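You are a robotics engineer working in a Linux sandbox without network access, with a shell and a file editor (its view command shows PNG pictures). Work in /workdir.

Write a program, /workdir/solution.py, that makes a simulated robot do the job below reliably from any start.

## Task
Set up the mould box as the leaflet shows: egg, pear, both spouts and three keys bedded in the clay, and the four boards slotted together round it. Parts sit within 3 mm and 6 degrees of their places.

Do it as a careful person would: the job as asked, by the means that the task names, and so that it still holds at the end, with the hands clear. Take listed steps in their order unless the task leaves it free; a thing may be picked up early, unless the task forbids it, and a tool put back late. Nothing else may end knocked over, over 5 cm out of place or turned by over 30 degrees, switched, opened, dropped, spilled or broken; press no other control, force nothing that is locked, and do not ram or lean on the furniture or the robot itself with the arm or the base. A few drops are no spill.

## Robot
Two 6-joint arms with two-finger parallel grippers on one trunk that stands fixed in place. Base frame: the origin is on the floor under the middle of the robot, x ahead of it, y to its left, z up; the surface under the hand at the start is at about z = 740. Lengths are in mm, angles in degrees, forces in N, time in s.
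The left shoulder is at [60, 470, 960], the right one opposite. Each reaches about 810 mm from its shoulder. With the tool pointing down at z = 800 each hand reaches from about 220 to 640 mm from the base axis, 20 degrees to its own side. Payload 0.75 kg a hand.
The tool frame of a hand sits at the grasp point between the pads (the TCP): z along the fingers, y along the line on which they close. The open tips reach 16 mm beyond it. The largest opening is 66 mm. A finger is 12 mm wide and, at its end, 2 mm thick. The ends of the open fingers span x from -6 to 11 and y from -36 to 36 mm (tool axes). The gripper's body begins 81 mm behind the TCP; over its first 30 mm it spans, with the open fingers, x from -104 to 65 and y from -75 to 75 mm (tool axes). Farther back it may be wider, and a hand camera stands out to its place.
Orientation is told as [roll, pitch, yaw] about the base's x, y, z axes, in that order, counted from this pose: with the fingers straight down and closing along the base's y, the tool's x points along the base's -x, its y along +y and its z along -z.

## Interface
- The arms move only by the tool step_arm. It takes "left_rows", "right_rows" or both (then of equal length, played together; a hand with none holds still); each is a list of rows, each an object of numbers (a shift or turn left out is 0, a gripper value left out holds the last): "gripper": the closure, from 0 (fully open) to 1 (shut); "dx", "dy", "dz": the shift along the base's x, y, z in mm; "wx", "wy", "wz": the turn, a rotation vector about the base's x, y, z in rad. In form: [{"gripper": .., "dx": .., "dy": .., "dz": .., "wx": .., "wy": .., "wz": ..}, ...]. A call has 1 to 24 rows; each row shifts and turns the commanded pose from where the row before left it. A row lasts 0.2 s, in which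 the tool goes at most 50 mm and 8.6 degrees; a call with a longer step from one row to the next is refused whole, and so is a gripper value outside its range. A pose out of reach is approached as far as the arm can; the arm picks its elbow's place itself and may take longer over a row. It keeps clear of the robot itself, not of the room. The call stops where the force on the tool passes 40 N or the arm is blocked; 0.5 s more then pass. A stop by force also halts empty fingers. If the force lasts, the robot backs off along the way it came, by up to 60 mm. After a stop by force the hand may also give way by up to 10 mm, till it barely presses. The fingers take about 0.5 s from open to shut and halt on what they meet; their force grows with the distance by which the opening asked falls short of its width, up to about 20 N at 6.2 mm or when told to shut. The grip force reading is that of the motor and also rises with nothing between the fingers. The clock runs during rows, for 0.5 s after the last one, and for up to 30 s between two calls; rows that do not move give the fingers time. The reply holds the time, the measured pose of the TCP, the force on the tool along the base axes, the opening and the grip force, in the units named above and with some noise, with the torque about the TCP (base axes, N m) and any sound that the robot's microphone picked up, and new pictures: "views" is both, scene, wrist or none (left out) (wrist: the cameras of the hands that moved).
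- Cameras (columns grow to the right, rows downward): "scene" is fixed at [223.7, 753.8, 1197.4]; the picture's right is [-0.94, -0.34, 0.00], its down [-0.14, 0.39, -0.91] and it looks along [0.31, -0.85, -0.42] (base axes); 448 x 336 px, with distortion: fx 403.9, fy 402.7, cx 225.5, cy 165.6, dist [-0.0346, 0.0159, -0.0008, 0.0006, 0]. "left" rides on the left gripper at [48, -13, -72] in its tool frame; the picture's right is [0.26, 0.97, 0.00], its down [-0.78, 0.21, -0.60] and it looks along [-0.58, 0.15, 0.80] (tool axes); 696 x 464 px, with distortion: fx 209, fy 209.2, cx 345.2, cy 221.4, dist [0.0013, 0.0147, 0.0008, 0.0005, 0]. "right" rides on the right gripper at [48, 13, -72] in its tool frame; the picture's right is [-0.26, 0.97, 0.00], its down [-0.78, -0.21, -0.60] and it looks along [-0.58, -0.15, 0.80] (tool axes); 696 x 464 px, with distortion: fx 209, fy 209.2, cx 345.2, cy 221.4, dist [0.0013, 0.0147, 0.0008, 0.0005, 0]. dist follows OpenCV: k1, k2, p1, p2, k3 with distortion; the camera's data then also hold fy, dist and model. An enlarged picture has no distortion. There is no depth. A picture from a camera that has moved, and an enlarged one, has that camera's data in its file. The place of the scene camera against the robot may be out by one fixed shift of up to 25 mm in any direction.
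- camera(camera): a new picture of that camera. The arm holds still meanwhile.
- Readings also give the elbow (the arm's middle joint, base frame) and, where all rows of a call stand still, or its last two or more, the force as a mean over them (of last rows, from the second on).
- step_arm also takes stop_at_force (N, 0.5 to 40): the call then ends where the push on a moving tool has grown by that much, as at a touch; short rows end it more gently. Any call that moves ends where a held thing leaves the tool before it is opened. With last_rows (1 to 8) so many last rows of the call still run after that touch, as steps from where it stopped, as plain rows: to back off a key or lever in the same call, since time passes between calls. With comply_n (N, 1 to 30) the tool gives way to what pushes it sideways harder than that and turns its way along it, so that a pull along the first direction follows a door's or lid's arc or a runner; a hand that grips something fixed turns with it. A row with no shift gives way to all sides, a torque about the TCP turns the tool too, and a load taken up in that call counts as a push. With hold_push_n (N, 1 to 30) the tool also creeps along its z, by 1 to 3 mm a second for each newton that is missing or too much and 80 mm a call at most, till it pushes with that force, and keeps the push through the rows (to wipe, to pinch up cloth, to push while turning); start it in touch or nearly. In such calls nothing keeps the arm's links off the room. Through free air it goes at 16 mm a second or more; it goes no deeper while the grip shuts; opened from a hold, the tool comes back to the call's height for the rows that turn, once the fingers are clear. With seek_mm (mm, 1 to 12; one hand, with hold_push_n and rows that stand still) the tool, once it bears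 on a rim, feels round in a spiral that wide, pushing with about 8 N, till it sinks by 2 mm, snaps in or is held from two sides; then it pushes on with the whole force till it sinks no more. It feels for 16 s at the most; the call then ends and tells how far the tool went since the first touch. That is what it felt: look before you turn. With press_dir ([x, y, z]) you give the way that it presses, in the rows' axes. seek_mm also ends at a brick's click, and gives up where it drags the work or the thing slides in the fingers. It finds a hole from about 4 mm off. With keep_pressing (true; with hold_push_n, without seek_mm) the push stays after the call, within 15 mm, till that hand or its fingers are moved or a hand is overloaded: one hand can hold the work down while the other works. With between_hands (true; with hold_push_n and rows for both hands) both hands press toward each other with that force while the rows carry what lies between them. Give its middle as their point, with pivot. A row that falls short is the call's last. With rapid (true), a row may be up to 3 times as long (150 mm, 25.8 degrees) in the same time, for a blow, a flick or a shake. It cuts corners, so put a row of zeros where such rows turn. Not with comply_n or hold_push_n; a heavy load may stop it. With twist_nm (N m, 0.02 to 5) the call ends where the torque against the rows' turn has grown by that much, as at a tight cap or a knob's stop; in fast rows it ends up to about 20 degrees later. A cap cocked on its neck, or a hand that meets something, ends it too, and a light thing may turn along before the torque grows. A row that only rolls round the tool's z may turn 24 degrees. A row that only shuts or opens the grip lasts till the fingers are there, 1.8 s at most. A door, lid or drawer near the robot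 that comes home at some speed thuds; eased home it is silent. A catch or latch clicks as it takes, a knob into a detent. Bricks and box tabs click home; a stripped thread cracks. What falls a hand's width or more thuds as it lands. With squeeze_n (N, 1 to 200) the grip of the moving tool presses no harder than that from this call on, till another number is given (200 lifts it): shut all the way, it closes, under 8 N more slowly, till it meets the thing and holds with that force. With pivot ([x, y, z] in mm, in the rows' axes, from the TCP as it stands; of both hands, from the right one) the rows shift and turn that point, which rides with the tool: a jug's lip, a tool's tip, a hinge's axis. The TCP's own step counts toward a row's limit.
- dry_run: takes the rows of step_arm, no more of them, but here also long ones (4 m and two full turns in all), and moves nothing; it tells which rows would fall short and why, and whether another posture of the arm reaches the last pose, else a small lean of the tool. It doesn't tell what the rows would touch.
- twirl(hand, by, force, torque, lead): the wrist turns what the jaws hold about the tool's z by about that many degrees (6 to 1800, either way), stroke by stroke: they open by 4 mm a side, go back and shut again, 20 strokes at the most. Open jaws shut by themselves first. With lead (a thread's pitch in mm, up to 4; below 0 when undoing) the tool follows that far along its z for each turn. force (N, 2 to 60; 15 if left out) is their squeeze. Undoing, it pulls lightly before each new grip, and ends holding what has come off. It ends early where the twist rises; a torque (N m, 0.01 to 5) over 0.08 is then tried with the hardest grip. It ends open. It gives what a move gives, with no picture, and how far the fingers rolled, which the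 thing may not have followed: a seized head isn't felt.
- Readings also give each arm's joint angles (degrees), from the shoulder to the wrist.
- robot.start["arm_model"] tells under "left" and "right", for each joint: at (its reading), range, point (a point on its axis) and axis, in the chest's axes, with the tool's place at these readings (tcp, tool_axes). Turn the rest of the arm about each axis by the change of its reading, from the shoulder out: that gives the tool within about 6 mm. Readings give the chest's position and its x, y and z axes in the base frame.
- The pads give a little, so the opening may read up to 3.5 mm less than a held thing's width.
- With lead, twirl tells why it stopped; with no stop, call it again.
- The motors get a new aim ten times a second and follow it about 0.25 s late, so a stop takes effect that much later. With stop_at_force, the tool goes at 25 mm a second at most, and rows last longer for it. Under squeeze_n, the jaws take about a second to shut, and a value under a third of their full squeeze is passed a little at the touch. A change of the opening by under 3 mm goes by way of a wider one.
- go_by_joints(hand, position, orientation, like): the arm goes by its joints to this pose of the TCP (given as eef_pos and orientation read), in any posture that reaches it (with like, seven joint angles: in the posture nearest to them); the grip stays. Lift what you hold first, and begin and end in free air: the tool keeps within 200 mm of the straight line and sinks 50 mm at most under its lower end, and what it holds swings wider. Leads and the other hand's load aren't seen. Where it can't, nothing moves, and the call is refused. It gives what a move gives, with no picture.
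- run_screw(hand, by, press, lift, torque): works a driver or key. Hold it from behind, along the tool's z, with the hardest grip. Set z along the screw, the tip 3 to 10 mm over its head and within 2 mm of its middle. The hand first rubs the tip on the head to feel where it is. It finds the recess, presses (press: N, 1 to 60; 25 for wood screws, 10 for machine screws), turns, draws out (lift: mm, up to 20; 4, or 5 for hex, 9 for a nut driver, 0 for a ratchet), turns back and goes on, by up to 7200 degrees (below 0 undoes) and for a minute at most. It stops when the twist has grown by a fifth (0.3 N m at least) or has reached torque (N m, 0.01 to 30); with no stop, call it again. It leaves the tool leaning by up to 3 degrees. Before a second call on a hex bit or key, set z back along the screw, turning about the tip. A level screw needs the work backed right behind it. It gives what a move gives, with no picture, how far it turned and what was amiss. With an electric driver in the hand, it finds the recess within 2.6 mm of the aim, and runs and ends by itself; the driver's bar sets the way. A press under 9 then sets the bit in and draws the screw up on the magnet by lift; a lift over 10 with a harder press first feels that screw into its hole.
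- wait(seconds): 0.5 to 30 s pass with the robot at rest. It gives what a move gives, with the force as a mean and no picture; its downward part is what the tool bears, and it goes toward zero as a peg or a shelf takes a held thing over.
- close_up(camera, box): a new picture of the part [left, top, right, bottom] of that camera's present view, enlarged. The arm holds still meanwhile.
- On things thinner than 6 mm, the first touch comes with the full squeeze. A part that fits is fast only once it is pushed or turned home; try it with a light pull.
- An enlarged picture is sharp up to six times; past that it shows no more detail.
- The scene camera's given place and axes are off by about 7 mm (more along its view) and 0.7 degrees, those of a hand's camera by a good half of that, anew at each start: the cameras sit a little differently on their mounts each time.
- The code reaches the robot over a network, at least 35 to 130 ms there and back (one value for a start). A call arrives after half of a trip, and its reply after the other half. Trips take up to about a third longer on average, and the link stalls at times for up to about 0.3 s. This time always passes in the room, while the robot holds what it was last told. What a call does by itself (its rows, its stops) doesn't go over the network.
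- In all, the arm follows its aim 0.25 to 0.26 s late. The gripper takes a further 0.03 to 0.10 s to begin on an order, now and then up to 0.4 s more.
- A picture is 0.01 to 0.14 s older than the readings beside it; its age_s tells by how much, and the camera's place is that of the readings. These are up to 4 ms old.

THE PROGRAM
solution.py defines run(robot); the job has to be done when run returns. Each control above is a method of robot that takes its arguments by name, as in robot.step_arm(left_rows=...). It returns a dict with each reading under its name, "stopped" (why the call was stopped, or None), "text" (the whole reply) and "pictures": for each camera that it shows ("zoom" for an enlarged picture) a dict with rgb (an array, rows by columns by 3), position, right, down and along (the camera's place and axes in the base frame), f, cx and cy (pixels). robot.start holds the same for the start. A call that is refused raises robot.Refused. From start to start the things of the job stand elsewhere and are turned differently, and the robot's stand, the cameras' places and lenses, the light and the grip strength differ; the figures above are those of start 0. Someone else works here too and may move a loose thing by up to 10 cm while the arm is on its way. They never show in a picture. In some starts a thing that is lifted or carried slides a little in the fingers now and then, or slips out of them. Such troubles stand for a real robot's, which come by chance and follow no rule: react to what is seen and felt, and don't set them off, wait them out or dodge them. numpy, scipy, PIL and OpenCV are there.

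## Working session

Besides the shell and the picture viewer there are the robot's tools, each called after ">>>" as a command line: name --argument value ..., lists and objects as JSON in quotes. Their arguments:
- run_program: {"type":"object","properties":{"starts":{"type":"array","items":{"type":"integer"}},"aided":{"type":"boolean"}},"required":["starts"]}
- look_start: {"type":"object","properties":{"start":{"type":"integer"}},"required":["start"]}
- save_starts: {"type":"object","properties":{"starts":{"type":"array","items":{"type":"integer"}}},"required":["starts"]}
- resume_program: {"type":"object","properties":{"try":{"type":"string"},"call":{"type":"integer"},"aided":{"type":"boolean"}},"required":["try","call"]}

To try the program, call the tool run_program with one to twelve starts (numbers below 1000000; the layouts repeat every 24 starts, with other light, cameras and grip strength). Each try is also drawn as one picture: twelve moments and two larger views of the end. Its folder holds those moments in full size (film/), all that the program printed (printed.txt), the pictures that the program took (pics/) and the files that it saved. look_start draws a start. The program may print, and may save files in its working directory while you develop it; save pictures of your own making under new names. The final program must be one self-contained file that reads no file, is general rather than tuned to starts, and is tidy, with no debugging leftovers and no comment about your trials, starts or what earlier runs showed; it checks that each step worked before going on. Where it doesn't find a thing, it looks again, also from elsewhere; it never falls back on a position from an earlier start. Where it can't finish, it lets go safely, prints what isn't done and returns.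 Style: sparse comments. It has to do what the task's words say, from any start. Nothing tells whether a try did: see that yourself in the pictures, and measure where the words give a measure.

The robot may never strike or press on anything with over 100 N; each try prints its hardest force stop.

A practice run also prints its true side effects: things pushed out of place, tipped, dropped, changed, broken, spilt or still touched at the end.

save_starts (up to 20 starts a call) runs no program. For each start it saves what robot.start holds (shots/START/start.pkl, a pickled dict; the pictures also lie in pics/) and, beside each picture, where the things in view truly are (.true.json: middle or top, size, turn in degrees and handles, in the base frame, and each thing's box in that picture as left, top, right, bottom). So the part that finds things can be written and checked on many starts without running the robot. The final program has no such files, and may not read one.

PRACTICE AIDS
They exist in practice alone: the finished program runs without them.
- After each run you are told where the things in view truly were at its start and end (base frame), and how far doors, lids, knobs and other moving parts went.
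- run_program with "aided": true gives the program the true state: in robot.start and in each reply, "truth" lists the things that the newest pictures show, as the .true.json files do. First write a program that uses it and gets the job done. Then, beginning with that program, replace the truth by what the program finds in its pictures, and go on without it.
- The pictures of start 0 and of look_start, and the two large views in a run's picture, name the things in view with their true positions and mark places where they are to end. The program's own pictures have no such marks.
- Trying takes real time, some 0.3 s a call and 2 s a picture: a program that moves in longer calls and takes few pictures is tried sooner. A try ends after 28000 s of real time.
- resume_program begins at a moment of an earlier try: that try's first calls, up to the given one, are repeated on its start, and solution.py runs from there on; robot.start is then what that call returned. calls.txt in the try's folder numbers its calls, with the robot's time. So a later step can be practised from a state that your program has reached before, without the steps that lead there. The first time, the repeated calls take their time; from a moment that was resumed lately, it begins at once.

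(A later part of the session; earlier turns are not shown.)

```bash
cd /workdir; cat pics.py grid.py; ls runs/045_start196/pics | grep png | tr '\n' ' '; cat dev/p8_world.py
```

```text
import sys,os
def pics(d):
    calls=[int(l.split()[0]) for l in open(f'/workdir/runs/{d}/calls.txt') if l.split()[3] in('camera','close_up')]
    fs=sorted(f for f in os.listdir(f'/workdir/runs/{d}/pics') if f.endswith('png') and not f.startswith('000'))
    assert len(fs)==len(calls),(len(fs),len(calls))
    return {c:f'/workdir/runs/{d}/pics/{f}' for c,f in zip(calls,fs)}
if __name__=='__main__':
    p=pics(sys.argv[1]); print(' '.join(p[int(c)] for c in sys.argv[2:]))
import cv2,numpy as np,sys
def grid(files,cols,out,scale=1.0,label=True):
    ims=[cv2.imread(f) if isinstance(f,str) else f for f in files]
    if scale!=1: ims=[cv2.resize(i,None,fx=scale,fy=scale,interpolation=cv2.INTER_CUBIC if scale>1 else cv2.INTER_AREA) for i in ims]
    h=max(i.shape[0] for i in ims); w=max(i.shape[1] for i in ims)
    rows=(len(ims)+cols-1)//cols
    g=np.zeros((rows*h,cols*w,3),np.uint8)
    for k,i in enumerate(ims):
        y,x=(k//cols)*h,(k%cols)*w
        g[y:y+i.shape[0],x:x+i.shape[1]]=i
        if label and isinstance(files[k],str): cv2.putText(g,files[k].split('/')[-1][:-4],(x+3,y+14),0,0.5,(0,255,255),1)
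    cv2.imwrite(out,g)
if __name__=='__main__':
    grid(sys.argv[3:],int(sys.argv[1]),'v/a.png',float(sys.argv[2]))
000_left.png 000_right.png 000_scene.png 003_zoom.png 004_left.png 008_zoom.png 009_right.png 010_scene.png 014_left.png 016_left.png 019_left.png 021_left.png 023_left.png 029_right.png 031_right.png 034_right.png 036_right.png 039_right.png 044_left.png 047_right.png 049_left.png 050_zoom.png 052_zoom.png 054_zoom.png 057_zoom.png 058_zoom.png 060_zoom.png 063_zoom.png 065_zoom.png 068_right.png 070_right.png 074_right.png 091_right.png 096_zoom.png 103_zoom.png 109_right.png 110_zoom.png 111_zoom.png 122_right.png 123_zoom.png 124_zoom.png 127_zoom.png 134_zoom.png 136_right.png 137_zoom.png 138_zoom.png 151_right.png 152_zoom.png 153_zoom.png 155_zoom.png 162_zoom.png 165_right.png 166_zoom.png 167_zoom.png 172_right.png 173_zoom.png 174_zoom.png 180_right.png 181_zoom.png 182_zoom.png 185_zoom.png 191_zoom.png 195_right.png 196_zoom.png 197_zoom.png 205_right.png 206_zoom.png 207_zoom.png 213_right.png 214_zoom.png 215_zoom.png 230_right.png 231_zoom.png 232_zoom.png 237_zoom.png 244_zoom.png 246_right.png 247_zoom.png 248_zoom.png 250_right.png 251_zoom.png 252_zoom.png 258_right.png 259_zoom.png 260_zoom.png 264_zoom.png 271_zoom.png 275_right.png 276_zoom.png 277_zoom.png 281_right.png 282_zoom.png 283_zoom.png 289_right.png 290_zoom.png 291_zoom.png 295_zoom.png 306_right.png 308_right.png 312_left.png 314_right.png 316_left.png 318_right.png 321_left.png 323_right.png 325_left.png 327_right.png 329_zoom.png 332_zoom.png 339_zoom.png 343_right.png 344_zoom.png 345_zoom.png 351_right.png 352_zoom.png 353_zoom.png 355_right.png 356_zoom.png 357_zoom.png 363_right.png 364_zoom.png 365_zoom.png 367_right.png 368_zoom.png 369_zoom.png 370_zoom.png 371_zoom.png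 372_zoom.png 373_zoom.png 374_zoom.png 375_zoom.png 377_right.png 378_zoom.png 379_zoom.png 393_right.png 394_zoom.png 395_zoom.png 398_right.png 399_zoom.png 400_zoom.png 414_right.png 415_zoom.png 416_zoom.png 419_right.png 420_zoom.png 421_zoom.png 422_zoom.png 423_zoom.png 424_zoom.png 425_zoom.png 426_zoom.png 427_zoom.png 433_left.png 439_left.png 444_left.png 445_zoom.png 449_left.png 450_zoom.png 462_left.png 463_zoom.png 468_left.png 474_left.png 476_left.png 487_right.png 495_right.png 498_right.png 499_zoom.png 503_right.png 504_zoom.png 517_right.png 518_zoom.png 521_left.png 527_left.png 533_left.png 534_zoom.png 537_left.png 538_zoom.png 554_left.png 555_zoom.png 560_left.png 566_left.png 570_left.png 583_right.png 589_right.png 592_right.png 593_zoom.png 599_right.png 600_zoom.png 617_right.png 618_zoom.png 621_right.png 622_zoom.png 623_zoom.png 624_zoom.png 625_zoom.png 626_zoom.png 627_zoom.png 628_zoom.png 629_zoom.png 

# ------------------------------------------------------ what the robot knows

# Where the hands look out from: x, y to the hand's own side, z, and the lean.
LOOKOUTS = ((340, 230, 1030, 0), (500, 230, 1020, 5), (520, 300, 1000, 25), (300, 430, 1000, -10),
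            (400, 60, 1030, 10), (280, 150, 1000, -20), (500, 480, 1000, 15))
PARK = (330, 450, 1150, 15)
CLAY_MIDDLE = frame(40 * Z)
STOCK = collections.Counter(kind for kind, _ in PLACES)


class World:
    def __init__(self, robot):
        self.robot, self.arms = robot, [Arm(robot, hand) for hand in HANDS]
        self.arms[0].other, self.arms[1].other = self.arms[::-1]
        self.mould, self.rack, self.rack_home, self.filled = None, None, None, [0, 1, 2, 3]
        data = robot.start["pictures"]["scene"]
        self.scene, self.scene_cast, self.scene_known = camera_frame(data), colour_cast(data["rgb"]), False
        self.things, self.fixtures, self.free = [], [PLATFORM], np.zeros(GRID.shape[:2], bool)
        self.lost, self.missed, self.eyes, self.tried = [], [], [], []

    def bodies(self, skip=None):
        held = [arm.held for arm in self.arms]
        return [t.body for t in (self.mould, self.rack, *self.things) if t and t is not skip and t not in held] + self.fixtures

    def riders(self, base):
        return [t for t in self.things if (t.place if base is self.mould else t.slot) is not None]

    def relocate(self, base, pose):
        for thing in self.riders(base):
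            thing.pose = pose @ inv(base.pose) @ thing.pose
        base.pose = pose

    def forget(self, thing):
        """Give up a thing that is no longer where it was seen; with a board in the rack, at first the whole rack."""
        if thing.slot is None or thing.slot in self.missed:
            self.lost.append(thing)
            self.filled = [slot for slot in self.filled if slot != thing.slot]
        else:
            self.rack = None
            self.missed.append(thing.slot)
        self.things = [t for t in self.things if t is not thing and (self.rack or t.slot is None)]

    def occupant(self, index):
        return next((thing for thing in self.things if thing.place == index), None)

    def admit(self, kind, pose):
        """Take note of a thing that has been found, which may be in a place of its kind."""
        thing = Thing(kind, pose)
        for index, (wanted, place) in enumerate(PLACES):
            shift, turn = offset(thing, self.mould.pose @ place)
            if wanted == kind and not self.occupant(index) and norm(shift) < 13 and turn < 20 * DEG:
                thing.place = index
        self.things.append(thing)

    def post(self, arm, x, y, z, lean):
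        return frame((x, y * np.sign(SHOULDER[arm.hand][1]), z), hand_axes(0, lean * DEG))

    def park(self, arm):
        home = self.post(arm, *PARK)
        if norm(arm.target[:3, 3] - home[:3, 3]) > 20:
            arm.travel(home, self.bodies())

    def go(self, arm, T, gap=None):
        other = arm.other
        side, at = np.sign(SHOULDER[other.hand][1]), other.target[:3, 3]
        if side * (at[1] - T[1, 3]) < 330 or side * at[1] < 200 or at[2] < 950:
            self.park(other)
        arm.travel(T, self.bodies(), gap)

    # Calibration

    def find_fingers(self, arm):
        """Correct the camera's place on the hand by where it sees the open fingers."""
        for lookout in LOOKOUTS:
            view = arm.look_at(apply(arm.pose, 2 * Z), 42)
            view.blockers = []
            fit = best_fit([view], fingers(view.gap), [view.tool @ frame(step) for step in (0 * X, 4 * X, -4 * X, 4 * Z, -4 * Z)],
                           [4, 4, 4, 0.005, 0.005, 0.005], 10)
            if fit.support > 0.6:
                arm.mount = inv(fit.pose) @ view.pose
                return
            self.go(arm, self.post(arm, *lookout))
        raise Trouble(f"the {arm.hand} camera doesn't show its fingers")

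    def built(self):
        """The mould with what is known to sit in it."""
        return Group([(MOULD, np.eye(4))] + [(t.shape, inv(self.mould.pose) @ t.pose) for t in self.riders(self.mould) if t.seated])

    def fit_mould(self, view, guesses, rough=False):
        blockers = [t.body for t in self.things if not t.seated]
        sigma, reach = ([15, 15, 15, 0.05, 0.05, 0.07], 35) if rough else ([3, 3, 3, 0.012, 0.012, 0.015], 8)
        return best_fit([view], self.built(), guesses, sigma, reach, blockers, 40, 2 if rough else 0.7)

    def search_mould(self, view):
        guesses = [pose @ frame(R=rot(Z * turn * np.pi / 2)) for pose in match_pattern([view], MOULD_PATTERN, 1) for turn in range(4)]
        return self.fit_mould(view, guesses, True) if guesses else None

    def solve(self, sightings):
        """The joints' zero errors, and the mould's place on the table, that explain all sightings of it."""
        def adopt(x):
            for arm, part in zip(self.arms, x[3:].reshape(2, 12)):
                arm.offsets, arm.extra = part[:6], nudge(part[6:])
            return flat(*x[:3])

        def misses(x):
            back = inv(adopt(x) @ CLAY_MIDDLE)
            return np.concatenate([weight @ as_six(back @ arm.frame_at(q) @ arm.mount @ seen) for arm, q, seen, weight in sightings]
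                                  + [x[3:] / scale[3:]])

        scale = np.r_[20, 20, 0.05, np.tile(np.r_[np.array([1.5, 1, 1.5, 3, 3, 4]) * DEG, 1, 1, 2, [0.5 * DEG] * 3], 2)]
        start = np.r_[self.mould.pose[:2, 3], heading(self.mould.pose[:3, 0]),
                      np.concatenate([np.r_[arm.offsets, as_six(arm.extra)] for arm in self.arms])]
        self.mould.pose = adopt(least_squares(misses, start, x_scale=scale, loss="soft_l1", f_scale=2.0, max_nfev=15).x)

    def calibrate(self):
        views = []
        for number, lookout in enumerate(LOOKOUTS):
            for arm in self.arms:
                self.go(arm, self.post(arm, *lookout), OPEN)
                if number == 0:
                    self.find_fingers(arm)
                views.append(arm.look())
            scene = Picture(self.robot.camera(camera="scene")["pictures"]["scene"], self.scene, self.scene_cast)
            scene.blockers = self.arms[0].limbs + self.arms[1].limbs
            guesses = match_pattern(views + [scene], MOULD_PATTERN, 1)
            if guesses:
                self.mould = Thing("mould", guesses[0])
                try:
                    return views + self.study_mould()
                except Trouble:
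                    self.mould = None
        raise Trouble("the mould was not found")

    def study_mould(self):
        views, sightings, tall = [], [], [(solid(((0, 900), (-700, 700), (0, TABLE + 100))), np.eye(4))]
        self.fixtures += tall
        try:
            for arm in self.arms:
                tried, count = [arm.goal], 0
                while count < 5:
                    frames, cost = viewpoints(arm, apply(self.mould.pose, 40 * Z), 240, self.bodies())
                    if len(tried) > count + 4 or not len(frames):
                        raise Trouble("the mould doesn't show clearly")
                    q = inverse(arm.hand, frames)[0]
                    novelty = np.min([norm((q - other) * [2, 2, 2, 1.5, 1.5, 0.5]) for other in tried], 0)
                    choice = (cost - 4 * np.minimum(novelty, 1.3) * (count > 0) + 0.4 * abs(q - arm.goal).max(1)**2
                              + 5 * (novelty < 0.3)).argmin()
                    self.go(arm, frames[choice])
                    tried.append(arm.goal)
                    view = arm.look()
                    fit = self.fit_mould(view, [self.mould.pose], True) if count else None
                    if not fit or fit.support < 0.68:
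                        fit = self.search_mould(view)
                    views.append(view)
                    if fit and fit.support > 0.62:
                        if sightings and angle(fit.pose[:3, 0], self.mould.pose[:3, 0]) > 30 * DEG:
                            continue
                        noise = fit.covariance + np.diag(np.r_[[0.7] * 3, [0.2 * DEG] * 3]**2)
                        sightings.append((arm, view.q, inv(view.pose) @ fit.pose @ CLAY_MIDDLE, np.linalg.inv(np.linalg.cholesky(noise))))
                        if len(sightings) == 1:
                            self.mould.pose = fit.pose
                        self.solve(sightings)
                        count += 1
        finally:
            self.fixtures.pop()
        return views

    # Taking stock

    def level_under(self, view, pixel):
        for height, half in ((CLAY_TOP, (CLAY_X, CLAY_Y)), (SLATE_TOP, (110, 100))):
            if (abs(apply(inv(self.mould.pose), view.on_level(pixel, TABLE + height + 10))[:2]) < half).all():
                return TABLE + height
        return TABLE

    def shows(self, arm, point, radius):
        eye = arm.pose @ arm.mount
        p = apply(inv(eye), point)
        ring = point + radius * np.r_[np.eye(3), -np.eye(3)]
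        return (norm(p) < 430 and (abs(p[:2]) < p[2] * np.array([1.1, 0.85])).all() and eye[2, 3] - point[2] > 0.75 * norm(p)
                and not hidden(eye[:3, 3], ring, [(fingers(round(arm.gap)), arm.pose)], 2).any())

    def face(self, point, distance):
        """Bring the handiest camera to look at a point, from another side than the last few times."""
        options = []
        for arm, far in itertools.product(self.arms, (distance, 1.4 * distance)):
            frames, cost = viewpoints(arm, point, far, self.bodies())
            if len(frames) and not arm.held:
                cost = cost + abs(inverse(arm.hand, frames)[0] - arm.goal).max(1) + (far > distance)
                for eye in self.eyes[-2:]:
                    cost += 3 * np.exp(-(norm((frames @ arm.mount)[:, :3, 3] - eye) / 70)**2)
                options.append((cost.min(), arm, frames[cost.argmin()]))
        if not options:
            raise Trouble("no hand can look there")
        _, arm, T = min(options, key=lambda option: option[0])
        self.go(arm, T, OPEN)
        self.eyes.append((T @ arm.mount)[:3, 3])
        return arm

    def identify(self, view, kind, point, blockers):
        pixels = [pixel for _, pixel in blobs(view, kind)] or [view.project(point)]
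        pixel = min(pixels, key=lambda pixel: norm(pixel - view.project(point)))
        fit = fit_resting(view, kind, pixel, self.level_under(view, pixel), blockers)
        return fit if fit.support > 0.7 and fit.seen > 2.5 * PARTS[kind].size else None

    def examine(self, kind, point):
        """The small part at this point, if there is one; from nearer by unless it shows well from where a hand is."""
        def look(arm):
            return self.identify(arm.look_at(point, PARTS[kind].size + 22), kind, point, self.bodies())

        fits = [look(arm) for arm in self.arms if self.shows(arm, point, PARTS[kind].size)]
        if not any(fit and fit.support > 0.88 for fit in fits):
            with contextlib.suppress(Trouble):
                fits.append(look(self.face(point, 240)))
        return max(filter(None, fits), key=lambda fit: fit.support, default=None)

    def lacking(self, kind):
        return STOCK[kind] - sum(thing.kind == kind for thing in self.things)

    def gather_parts(self, views, refuted, least):
        for kind in PARTS:
            clues = []
            for view in views if self.lacking(kind) else ():
                for weight, pixel in blobs(view, kind):
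                    point = view.on_level(pixel, self.level_under(view, pixel) + (SPOUT_HIGH if kind == "spout" else RESTS[kind][0][0]))
                    if not hidden(view.eye, point[None], [t.body for t in self.things if t.kind in BOARDS], 8)[0]:
                        clues.append((weight, point))
            ranked = [(sum(w for w, other in clues if norm(other - point) < 18) + weight, point) for weight, point in clues]
            for weight, point in sorted(ranked, key=lambda clue: -clue[0]):
                known = [t.pose[:3, 3] for t in self.things if t.kind == kind] + refuted[kind]
                if not self.lacking(kind) or weight < least or any(norm(point - other) < 22 for other in known):
                    continue
                fit = self.examine(kind, point)
                if fit and all(norm(fit.pose[:3, 3] - t.pose[:3, 3]) > 14 for t in self.things):
                    self.admit(kind, fit.pose)
                else:
                    refuted[kind].append(point)

    def fit_rack(self, view, guesses):
        """The rack with the boards that should be in it; it looks much the same one slot along, so that is tried too."""
        shape = Group([(RACK, np.eye(4))] + [(BOARDS[RACKED[slot][0]], RACKED[slot][1]) for slot in self.filled])
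        others = [t.body for t in (self.mould, *self.things) if t.slot is None]
        guesses = [near for pose in guesses for near in around(pose, 14)]
        fit = best_fit([view], shape, guesses, [10, 10, 3, 0.01, 0.01, 0.07], 20, others, 70)
        for _ in range(2):
            rivals = [best_fit([view], shape, [fit.pose @ flat(0, y, turn, 0)], [3, 3, 2, 0.01, 0.01, 0.02], 6, others, 70)
                      for y in (-46, 0, 46) for turn in (0, np.pi)]
            fit = max([fit] + rivals, key=lambda fit: fit.seen * (fit.support - 0.4))
        return fit

    def sight_rack(self, guess):
        """Look at the rack from above; true if it is about there."""
        for _ in range(2):
            view = self.face(apply(guess, 50 * Z), 320).look()
            fit = self.fit_rack(view, [guess] + match_pattern([view], rack_pattern(self.filled), 2))
            guess, moved = on_table(fit.pose), norm(fit.pose[:2, 3] - guess[:2, 3])
            if moved < 35 or fit.support < 0.4:
                break
        if fit.support < 0.5 or fit.seen < 400:
            return False
        self.rack = Thing("rack", guess)
        self.rack_home = guess if self.rack_home is None else self.rack_home
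        self.things = [t for t in self.things if t.slot is None] + [Thing(RACKED[s][0], guess @ RACKED[s][1], s) for s in self.filled]
        return True

    def gather_boards(self, views):
        return self.rack or any(map(self.sight_rack, match_pattern(views, rack_pattern(self.filled), 2)))

    def fit_prop(self, view, shape, guesses):
        """Note where the model rest or the key block is in the way, if it shows at one of these poses."""
        others = [body for body in self.bodies() if body[0] is not shape]
        fit = best_fit([view], shape, guesses, [6, 6, 2, 0.005, 0.005, 0.06], 14, others)
        if fit.support > 0.65 and fit.seen > 150:
            self.fixtures = [body for body in self.fixtures if body[0] is not shape] + [(shape, on_table(fit.pose))]
        self.detail = log("prop", shape is KEY_BLOCK, fit.support, fit.seen, six(fit.pose)), overlay("prop%d" % (shape is KEY_BLOCK), view, [fit])

    def gather_props(self, views):
        spouts = [t.pose for t in self.things if t.kind == "spout" and abs(t.pose[2, 3] - TABLE - SPOUT_HIGH) < 4]
        rests = [flat(*pose[:2, 3], heading(pose[:3, 2]) - np.pi / 2) @ frame((-x, -y, 0)) for pose in spouts for x, y, _ in SPOUT_STANDS]
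        blocks = [pose for pose in match_pattern(views, BLOCK_PATTERN, 5) if pose[1, 3] * self.rack_home[1, 3] < 0]
        for shape, guesses in ((MODEL_REST, rests), (KEY_BLOCK, blocks[:1])):
            if guesses:
                with contextlib.suppress(Trouble):
                    self.fit_prop(self.face(np.mean(guesses, 0)[:3, 3], 300).look(), shape, guesses)

    def hunt(self, kind, last):
        """Look from several sides for a thing that has fallen or been moved near this pose."""
        wide, near, point = [], [], np.r_[last[:2, 3], TABLE + 30]
        while len(wide) < min(len(near) + 2, 4):
            arm = self.face(point, 300 if kind in BOARDS else 250)
            wide.append(arm.look())
            for shape, pose in self.fixtures[1:]:
                self.fit_prop(wide[-1], shape, [pose])
            for pose in swarm(wide[-2:], kind, self.bodies(), self.free, 1, last):
                point = pose[:3, 3]
                near.append(arm.look_at(point, SHAPES[kind].size + 40))
                fit = fit_fallen(near[-2:], kind, self.bodies(), self.free, last) if len(near) > 1 else None
                self.detail = hunted(self, kind, near[-2:], fit, wide[-2:])
                if fit and fit.support > 0.8 - 0.1 * (len(wide) - 2):
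                    return self.admit(kind, fit.pose)

    def complete_stock(self):
        return self.rack and not any(map(self.lacking, STOCK))

    def take_stock(self, earlier=()):
        """Look round till every thing of the job is known."""
        while self.lost:
            thing = self.lost.pop()
            self.hunt(thing.kind, thing.pose)
        views, refuted = list(earlier), {kind: [] for kind in STOCK}
        for view in views:
            view.refresh()
        for number in range(bool(earlier), len(LOOKOUTS)):
            if self.complete_stock():
                break
            for arm in self.arms:
                self.go(arm, self.post(arm, *LOOKOUTS[number]), OPEN)
                views.append(arm.look())
            self.free |= np.any([from_above(view, "table", 0)[0] > 0.6 for view in views], 0)
            self.gather_boards(views)
            self.gather_parts(views, refuted, 0.9 if number < 3 else 0.4 if number < 6 else 0.1)
            for kind in STOCK if self.rack and number in (3, 6) else ():
                for pose in swarm(views[-6:], kind, self.bodies(), self.free, 2) if self.lacking(kind) else ():
                    if self.lacking(kind):
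                        self.hunt(kind, pose)
        if earlier and self.rack:
            self.gather_props(views)
        self.free |= covered(self.bodies(), 18)
        return True

    # Close looks

    def spectacle(self, arm):
        return 0.55 * apply(self.mould.pose, 30 * Z) + 0.45 * (arm.pose[:3, 3] - 30 * Z)

    def watch(self, arm):
        """Bring the other hand's camera to where it sees this hand's load from the side, and the mould with it."""
        other, point, bodies = arm.other, self.spectacle(arm), self.bodies() + arm.limbs + [arm.held.body]
        if other.watching is arm.held or other.held:
            return
        found = [viewpoints(other, point, distance, bodies, slant) for distance in (340, 440) for slant in (0.45, 0.9)]
        frames, cost = (np.concatenate(part) for part in zip(*found))
        sights = point - (frames @ other.mount)[:, :3, 3]
        elbow, wrist, tip = arm.joint_points
        spine = np.r_[np.linspace(elbow, wrist, 6), np.linspace(wrist, tip, 5)]
        apart = np.min([norm((frames @ [0, 0, -back, 1])[:, None, :3] - spine).min(1) for back in (0, 100, 200)], 0)
        cost += (12 * (1 - abs(unit(sights) @ arm.pose[:3, 1]))**2 + norm(sights) / 150 + beyond(unit(sights)[:, 2], -0.6, 0.1)
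                 + beyond(-apart, -300, 30) + 0.3 * abs(inverse(other.hand, frames)[0] - other.goal).max(1))
        cost[(apart < 240) | (frames[:, 2, 3] < TABLE + 130)] = np.inf
        if np.isfinite(cost).any():
            other.travel(frames[cost.argmin()], bodies, OPEN)
            other.watching = arm.held
            self.detail = log("watch", cost.min(), apart[cost.argmin()], sights[cost.argmin()], tool(frames[cost.argmin()]))

    def from_aside(self, arm, mould):
        """The watching hand's picture, or else the fixed camera's, placed so that the mould has this pose; none if it's hidden."""
        other = arm.other
        if other.watching:
            picture, limbs = other.look_at(self.spectacle(arm), 135), arm.limbs
        else:
            data = enlarge(self.robot, "scene", self.scene, apply(mould, 55 * Z), 85 if self.scene_known else 130)
            picture, limbs = Picture(data, self.scene, self.scene_cast), arm.limbs + other.limbs
        own, rough = picture.blockers, not (other.watching or self.scene_known)
        picture.blockers = own + limbs
        fit = self.fit_mould(picture, around(mould, 20 if rough else 4), rough)
        if fit.support < 0.54 or fit.seen < 350:
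            return []
        move = mould @ inv(fit.pose)
        picture.pose, picture.blockers = move @ picture.pose, [(shape, move @ pose) for shape, pose in own] + limbs
        if not other.watching:
            self.scene, self.scene_known = picture.pose, True
        return [picture]

    def sight_mould(self, view):
        """The mould's pose as this view has it."""
        fit = self.fit_mould(view, around(self.mould.pose, 4))
        if fit.support < 0.6:
            fit = max([fit, self.fit_mould(view, around(self.mould.pose, 25), True), self.search_mould(view) or fit],
                      key=lambda fit: fit.support)
        if fit.support < 0.55 or fit.seen < 90:
            raise Trouble("the mould doesn't show clearly")
        self.relocate(self.mould, on_table(fit.pose @ CLAY_MIDDLE))
        return fit.pose

    def fit_held(self, arm, views):
        """Update how the hand holds its thing: much as it was taken, unless it shows to have slid."""
        thing, tool = arm.held, arm.pose
        about = tool @ frame((PAD_X, 0, TIP - 3))
        sigma, loose = [2, 0.5, 2, 0.012, 0.03, 0.05], [3, 0.7, 3, 0.05, 0.12, 0.12]
        if thing.kind in BOARDS and not by_tab(thing.kind, arm.grasp):
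            sigma, loose = [1.5, 0.5, 1.5, 0.012, 0.02, 0.012], [5, 0.5, 5, 0.012, 0.1, 0.012]
        if thing.kind == "key":
            sigma[3:] = 0.006, 0.008, 0.02
        best = Fit(views, thing.shape, tool @ inv(arm.taken), sigma, 5, self.bodies(), about)
        for x, z, pitch in ((0, 0, 0), (0, 0, 0.2), (0, 0, -0.2), (0, 5, 0), (5, 0, 0), (-5, 0, 0), (0, 0, 0.45), (0, 0, -0.45)):
            if best.support < 0.8:
                start = about @ nudge(np.array([x, 0, z, 0, pitch, 0])) @ inv(about) @ tool @ inv(arm.grasp)
                fit = Fit(views, thing.shape, start, loose, 10, self.bodies(), about)
                pinched = apply(inv(fit.pose), about[:3, 3])
                if thing.shape.distance(pinched) < 0 and fit.support > best.support + 0.06 + norm(fit.shift[:3]) / 120:
                    best, arm.taken = fit, inv(fit.pose) @ tool
        if best.support < 0.45:
            raise Trouble(f"the {thing.kind} doesn't show in the hand")
        thing.pose, arm.grasp = best.pose, inv(best.pose) @ tool
        return best

    def refit(self, arm, thing):
        """Look again at a thing that is to be picked up."""
        others = self.bodies(thing)
        if thing.kind in BOARDS:
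            guesses = around(thing.pose, 6) + around(thing.pose, 14)[1:]
            sigma = [3, 2, 0.5, 0.02, 0.005, 0.02] if thing.pose[2, 2] > 0.999 else [3, 2, 3, 0.03, 0.03, 0.03]
            fit = best_fit([arm.look()], thing.shape, guesses, sigma, 8, others, enough=0.75)
            fit = fit if fit.support > 0.5 else None
        else:
            view = arm.look_at(thing.pose[:3, 3], thing.shape.size + 22)
            fit = self.identify(view, thing.kind, thing.pose[:3, 3], others)
            if not fit or fit.support < 0.9:
                guesses = [thing.pose] + ([frame(fit.pose[:3, 3], thing.pose[:3, :3])] if fit else [])
                local = best_fit([view], thing.shape, guesses, [3, 3, 3, 0.08, 0.08, 1e-3], 6, others)
                fit = local if local.support > (fit.support - 0.04 if fit else 0.62) else fit
        if not fit:
            self.forget(thing)
            raise Trouble(f"the {thing.kind} is not where it was")
        pose = nearest_turn(thing.kind, fit.pose, thing.pose)
        if thing.slot is not None:
            self.relocate(self.rack, on_table(pose @ inv(RACKED[thing.slot][1])))
        thing.pose = pose
        self.detail = log("refit support", fit.support, fit.seen)
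```

```bash
cd /workdir; P=runs/045_start196/pics; python3 grid.py 5 0.45 $P/339_zoom.png $P/344_zoom.png $P/352_zoom.png $P/356_zoom.png $P/364_zoom.png $P/365_zoom.png $P/369_zoom.png $P/370_zoom.png $P/371_zoom.png $P/372_zoom.png $P/373_zoom.png $P/374_zoom.png $P/375_zoom.png $P/379_zoom.png $P/395_zoom.png $P/400_zoom.png $P/416_zoom.png $P/421_zoom.png $P/422_zoom.png $P/423_zoom.png $P/424_zoom.png $P/425_zoom.png $P/426_zoom.png $P/427_zoom.png $P/623_zoom.png $P/624_zoom.png $P/625_zoom.png $P/626_zoom.png $P/627_zoom.png $P/629_zoom.png; python3 -c "
import cv2;print(cv2.imread('v/a.png').shape)"
```

```text
(1242, 1565, 3)
```

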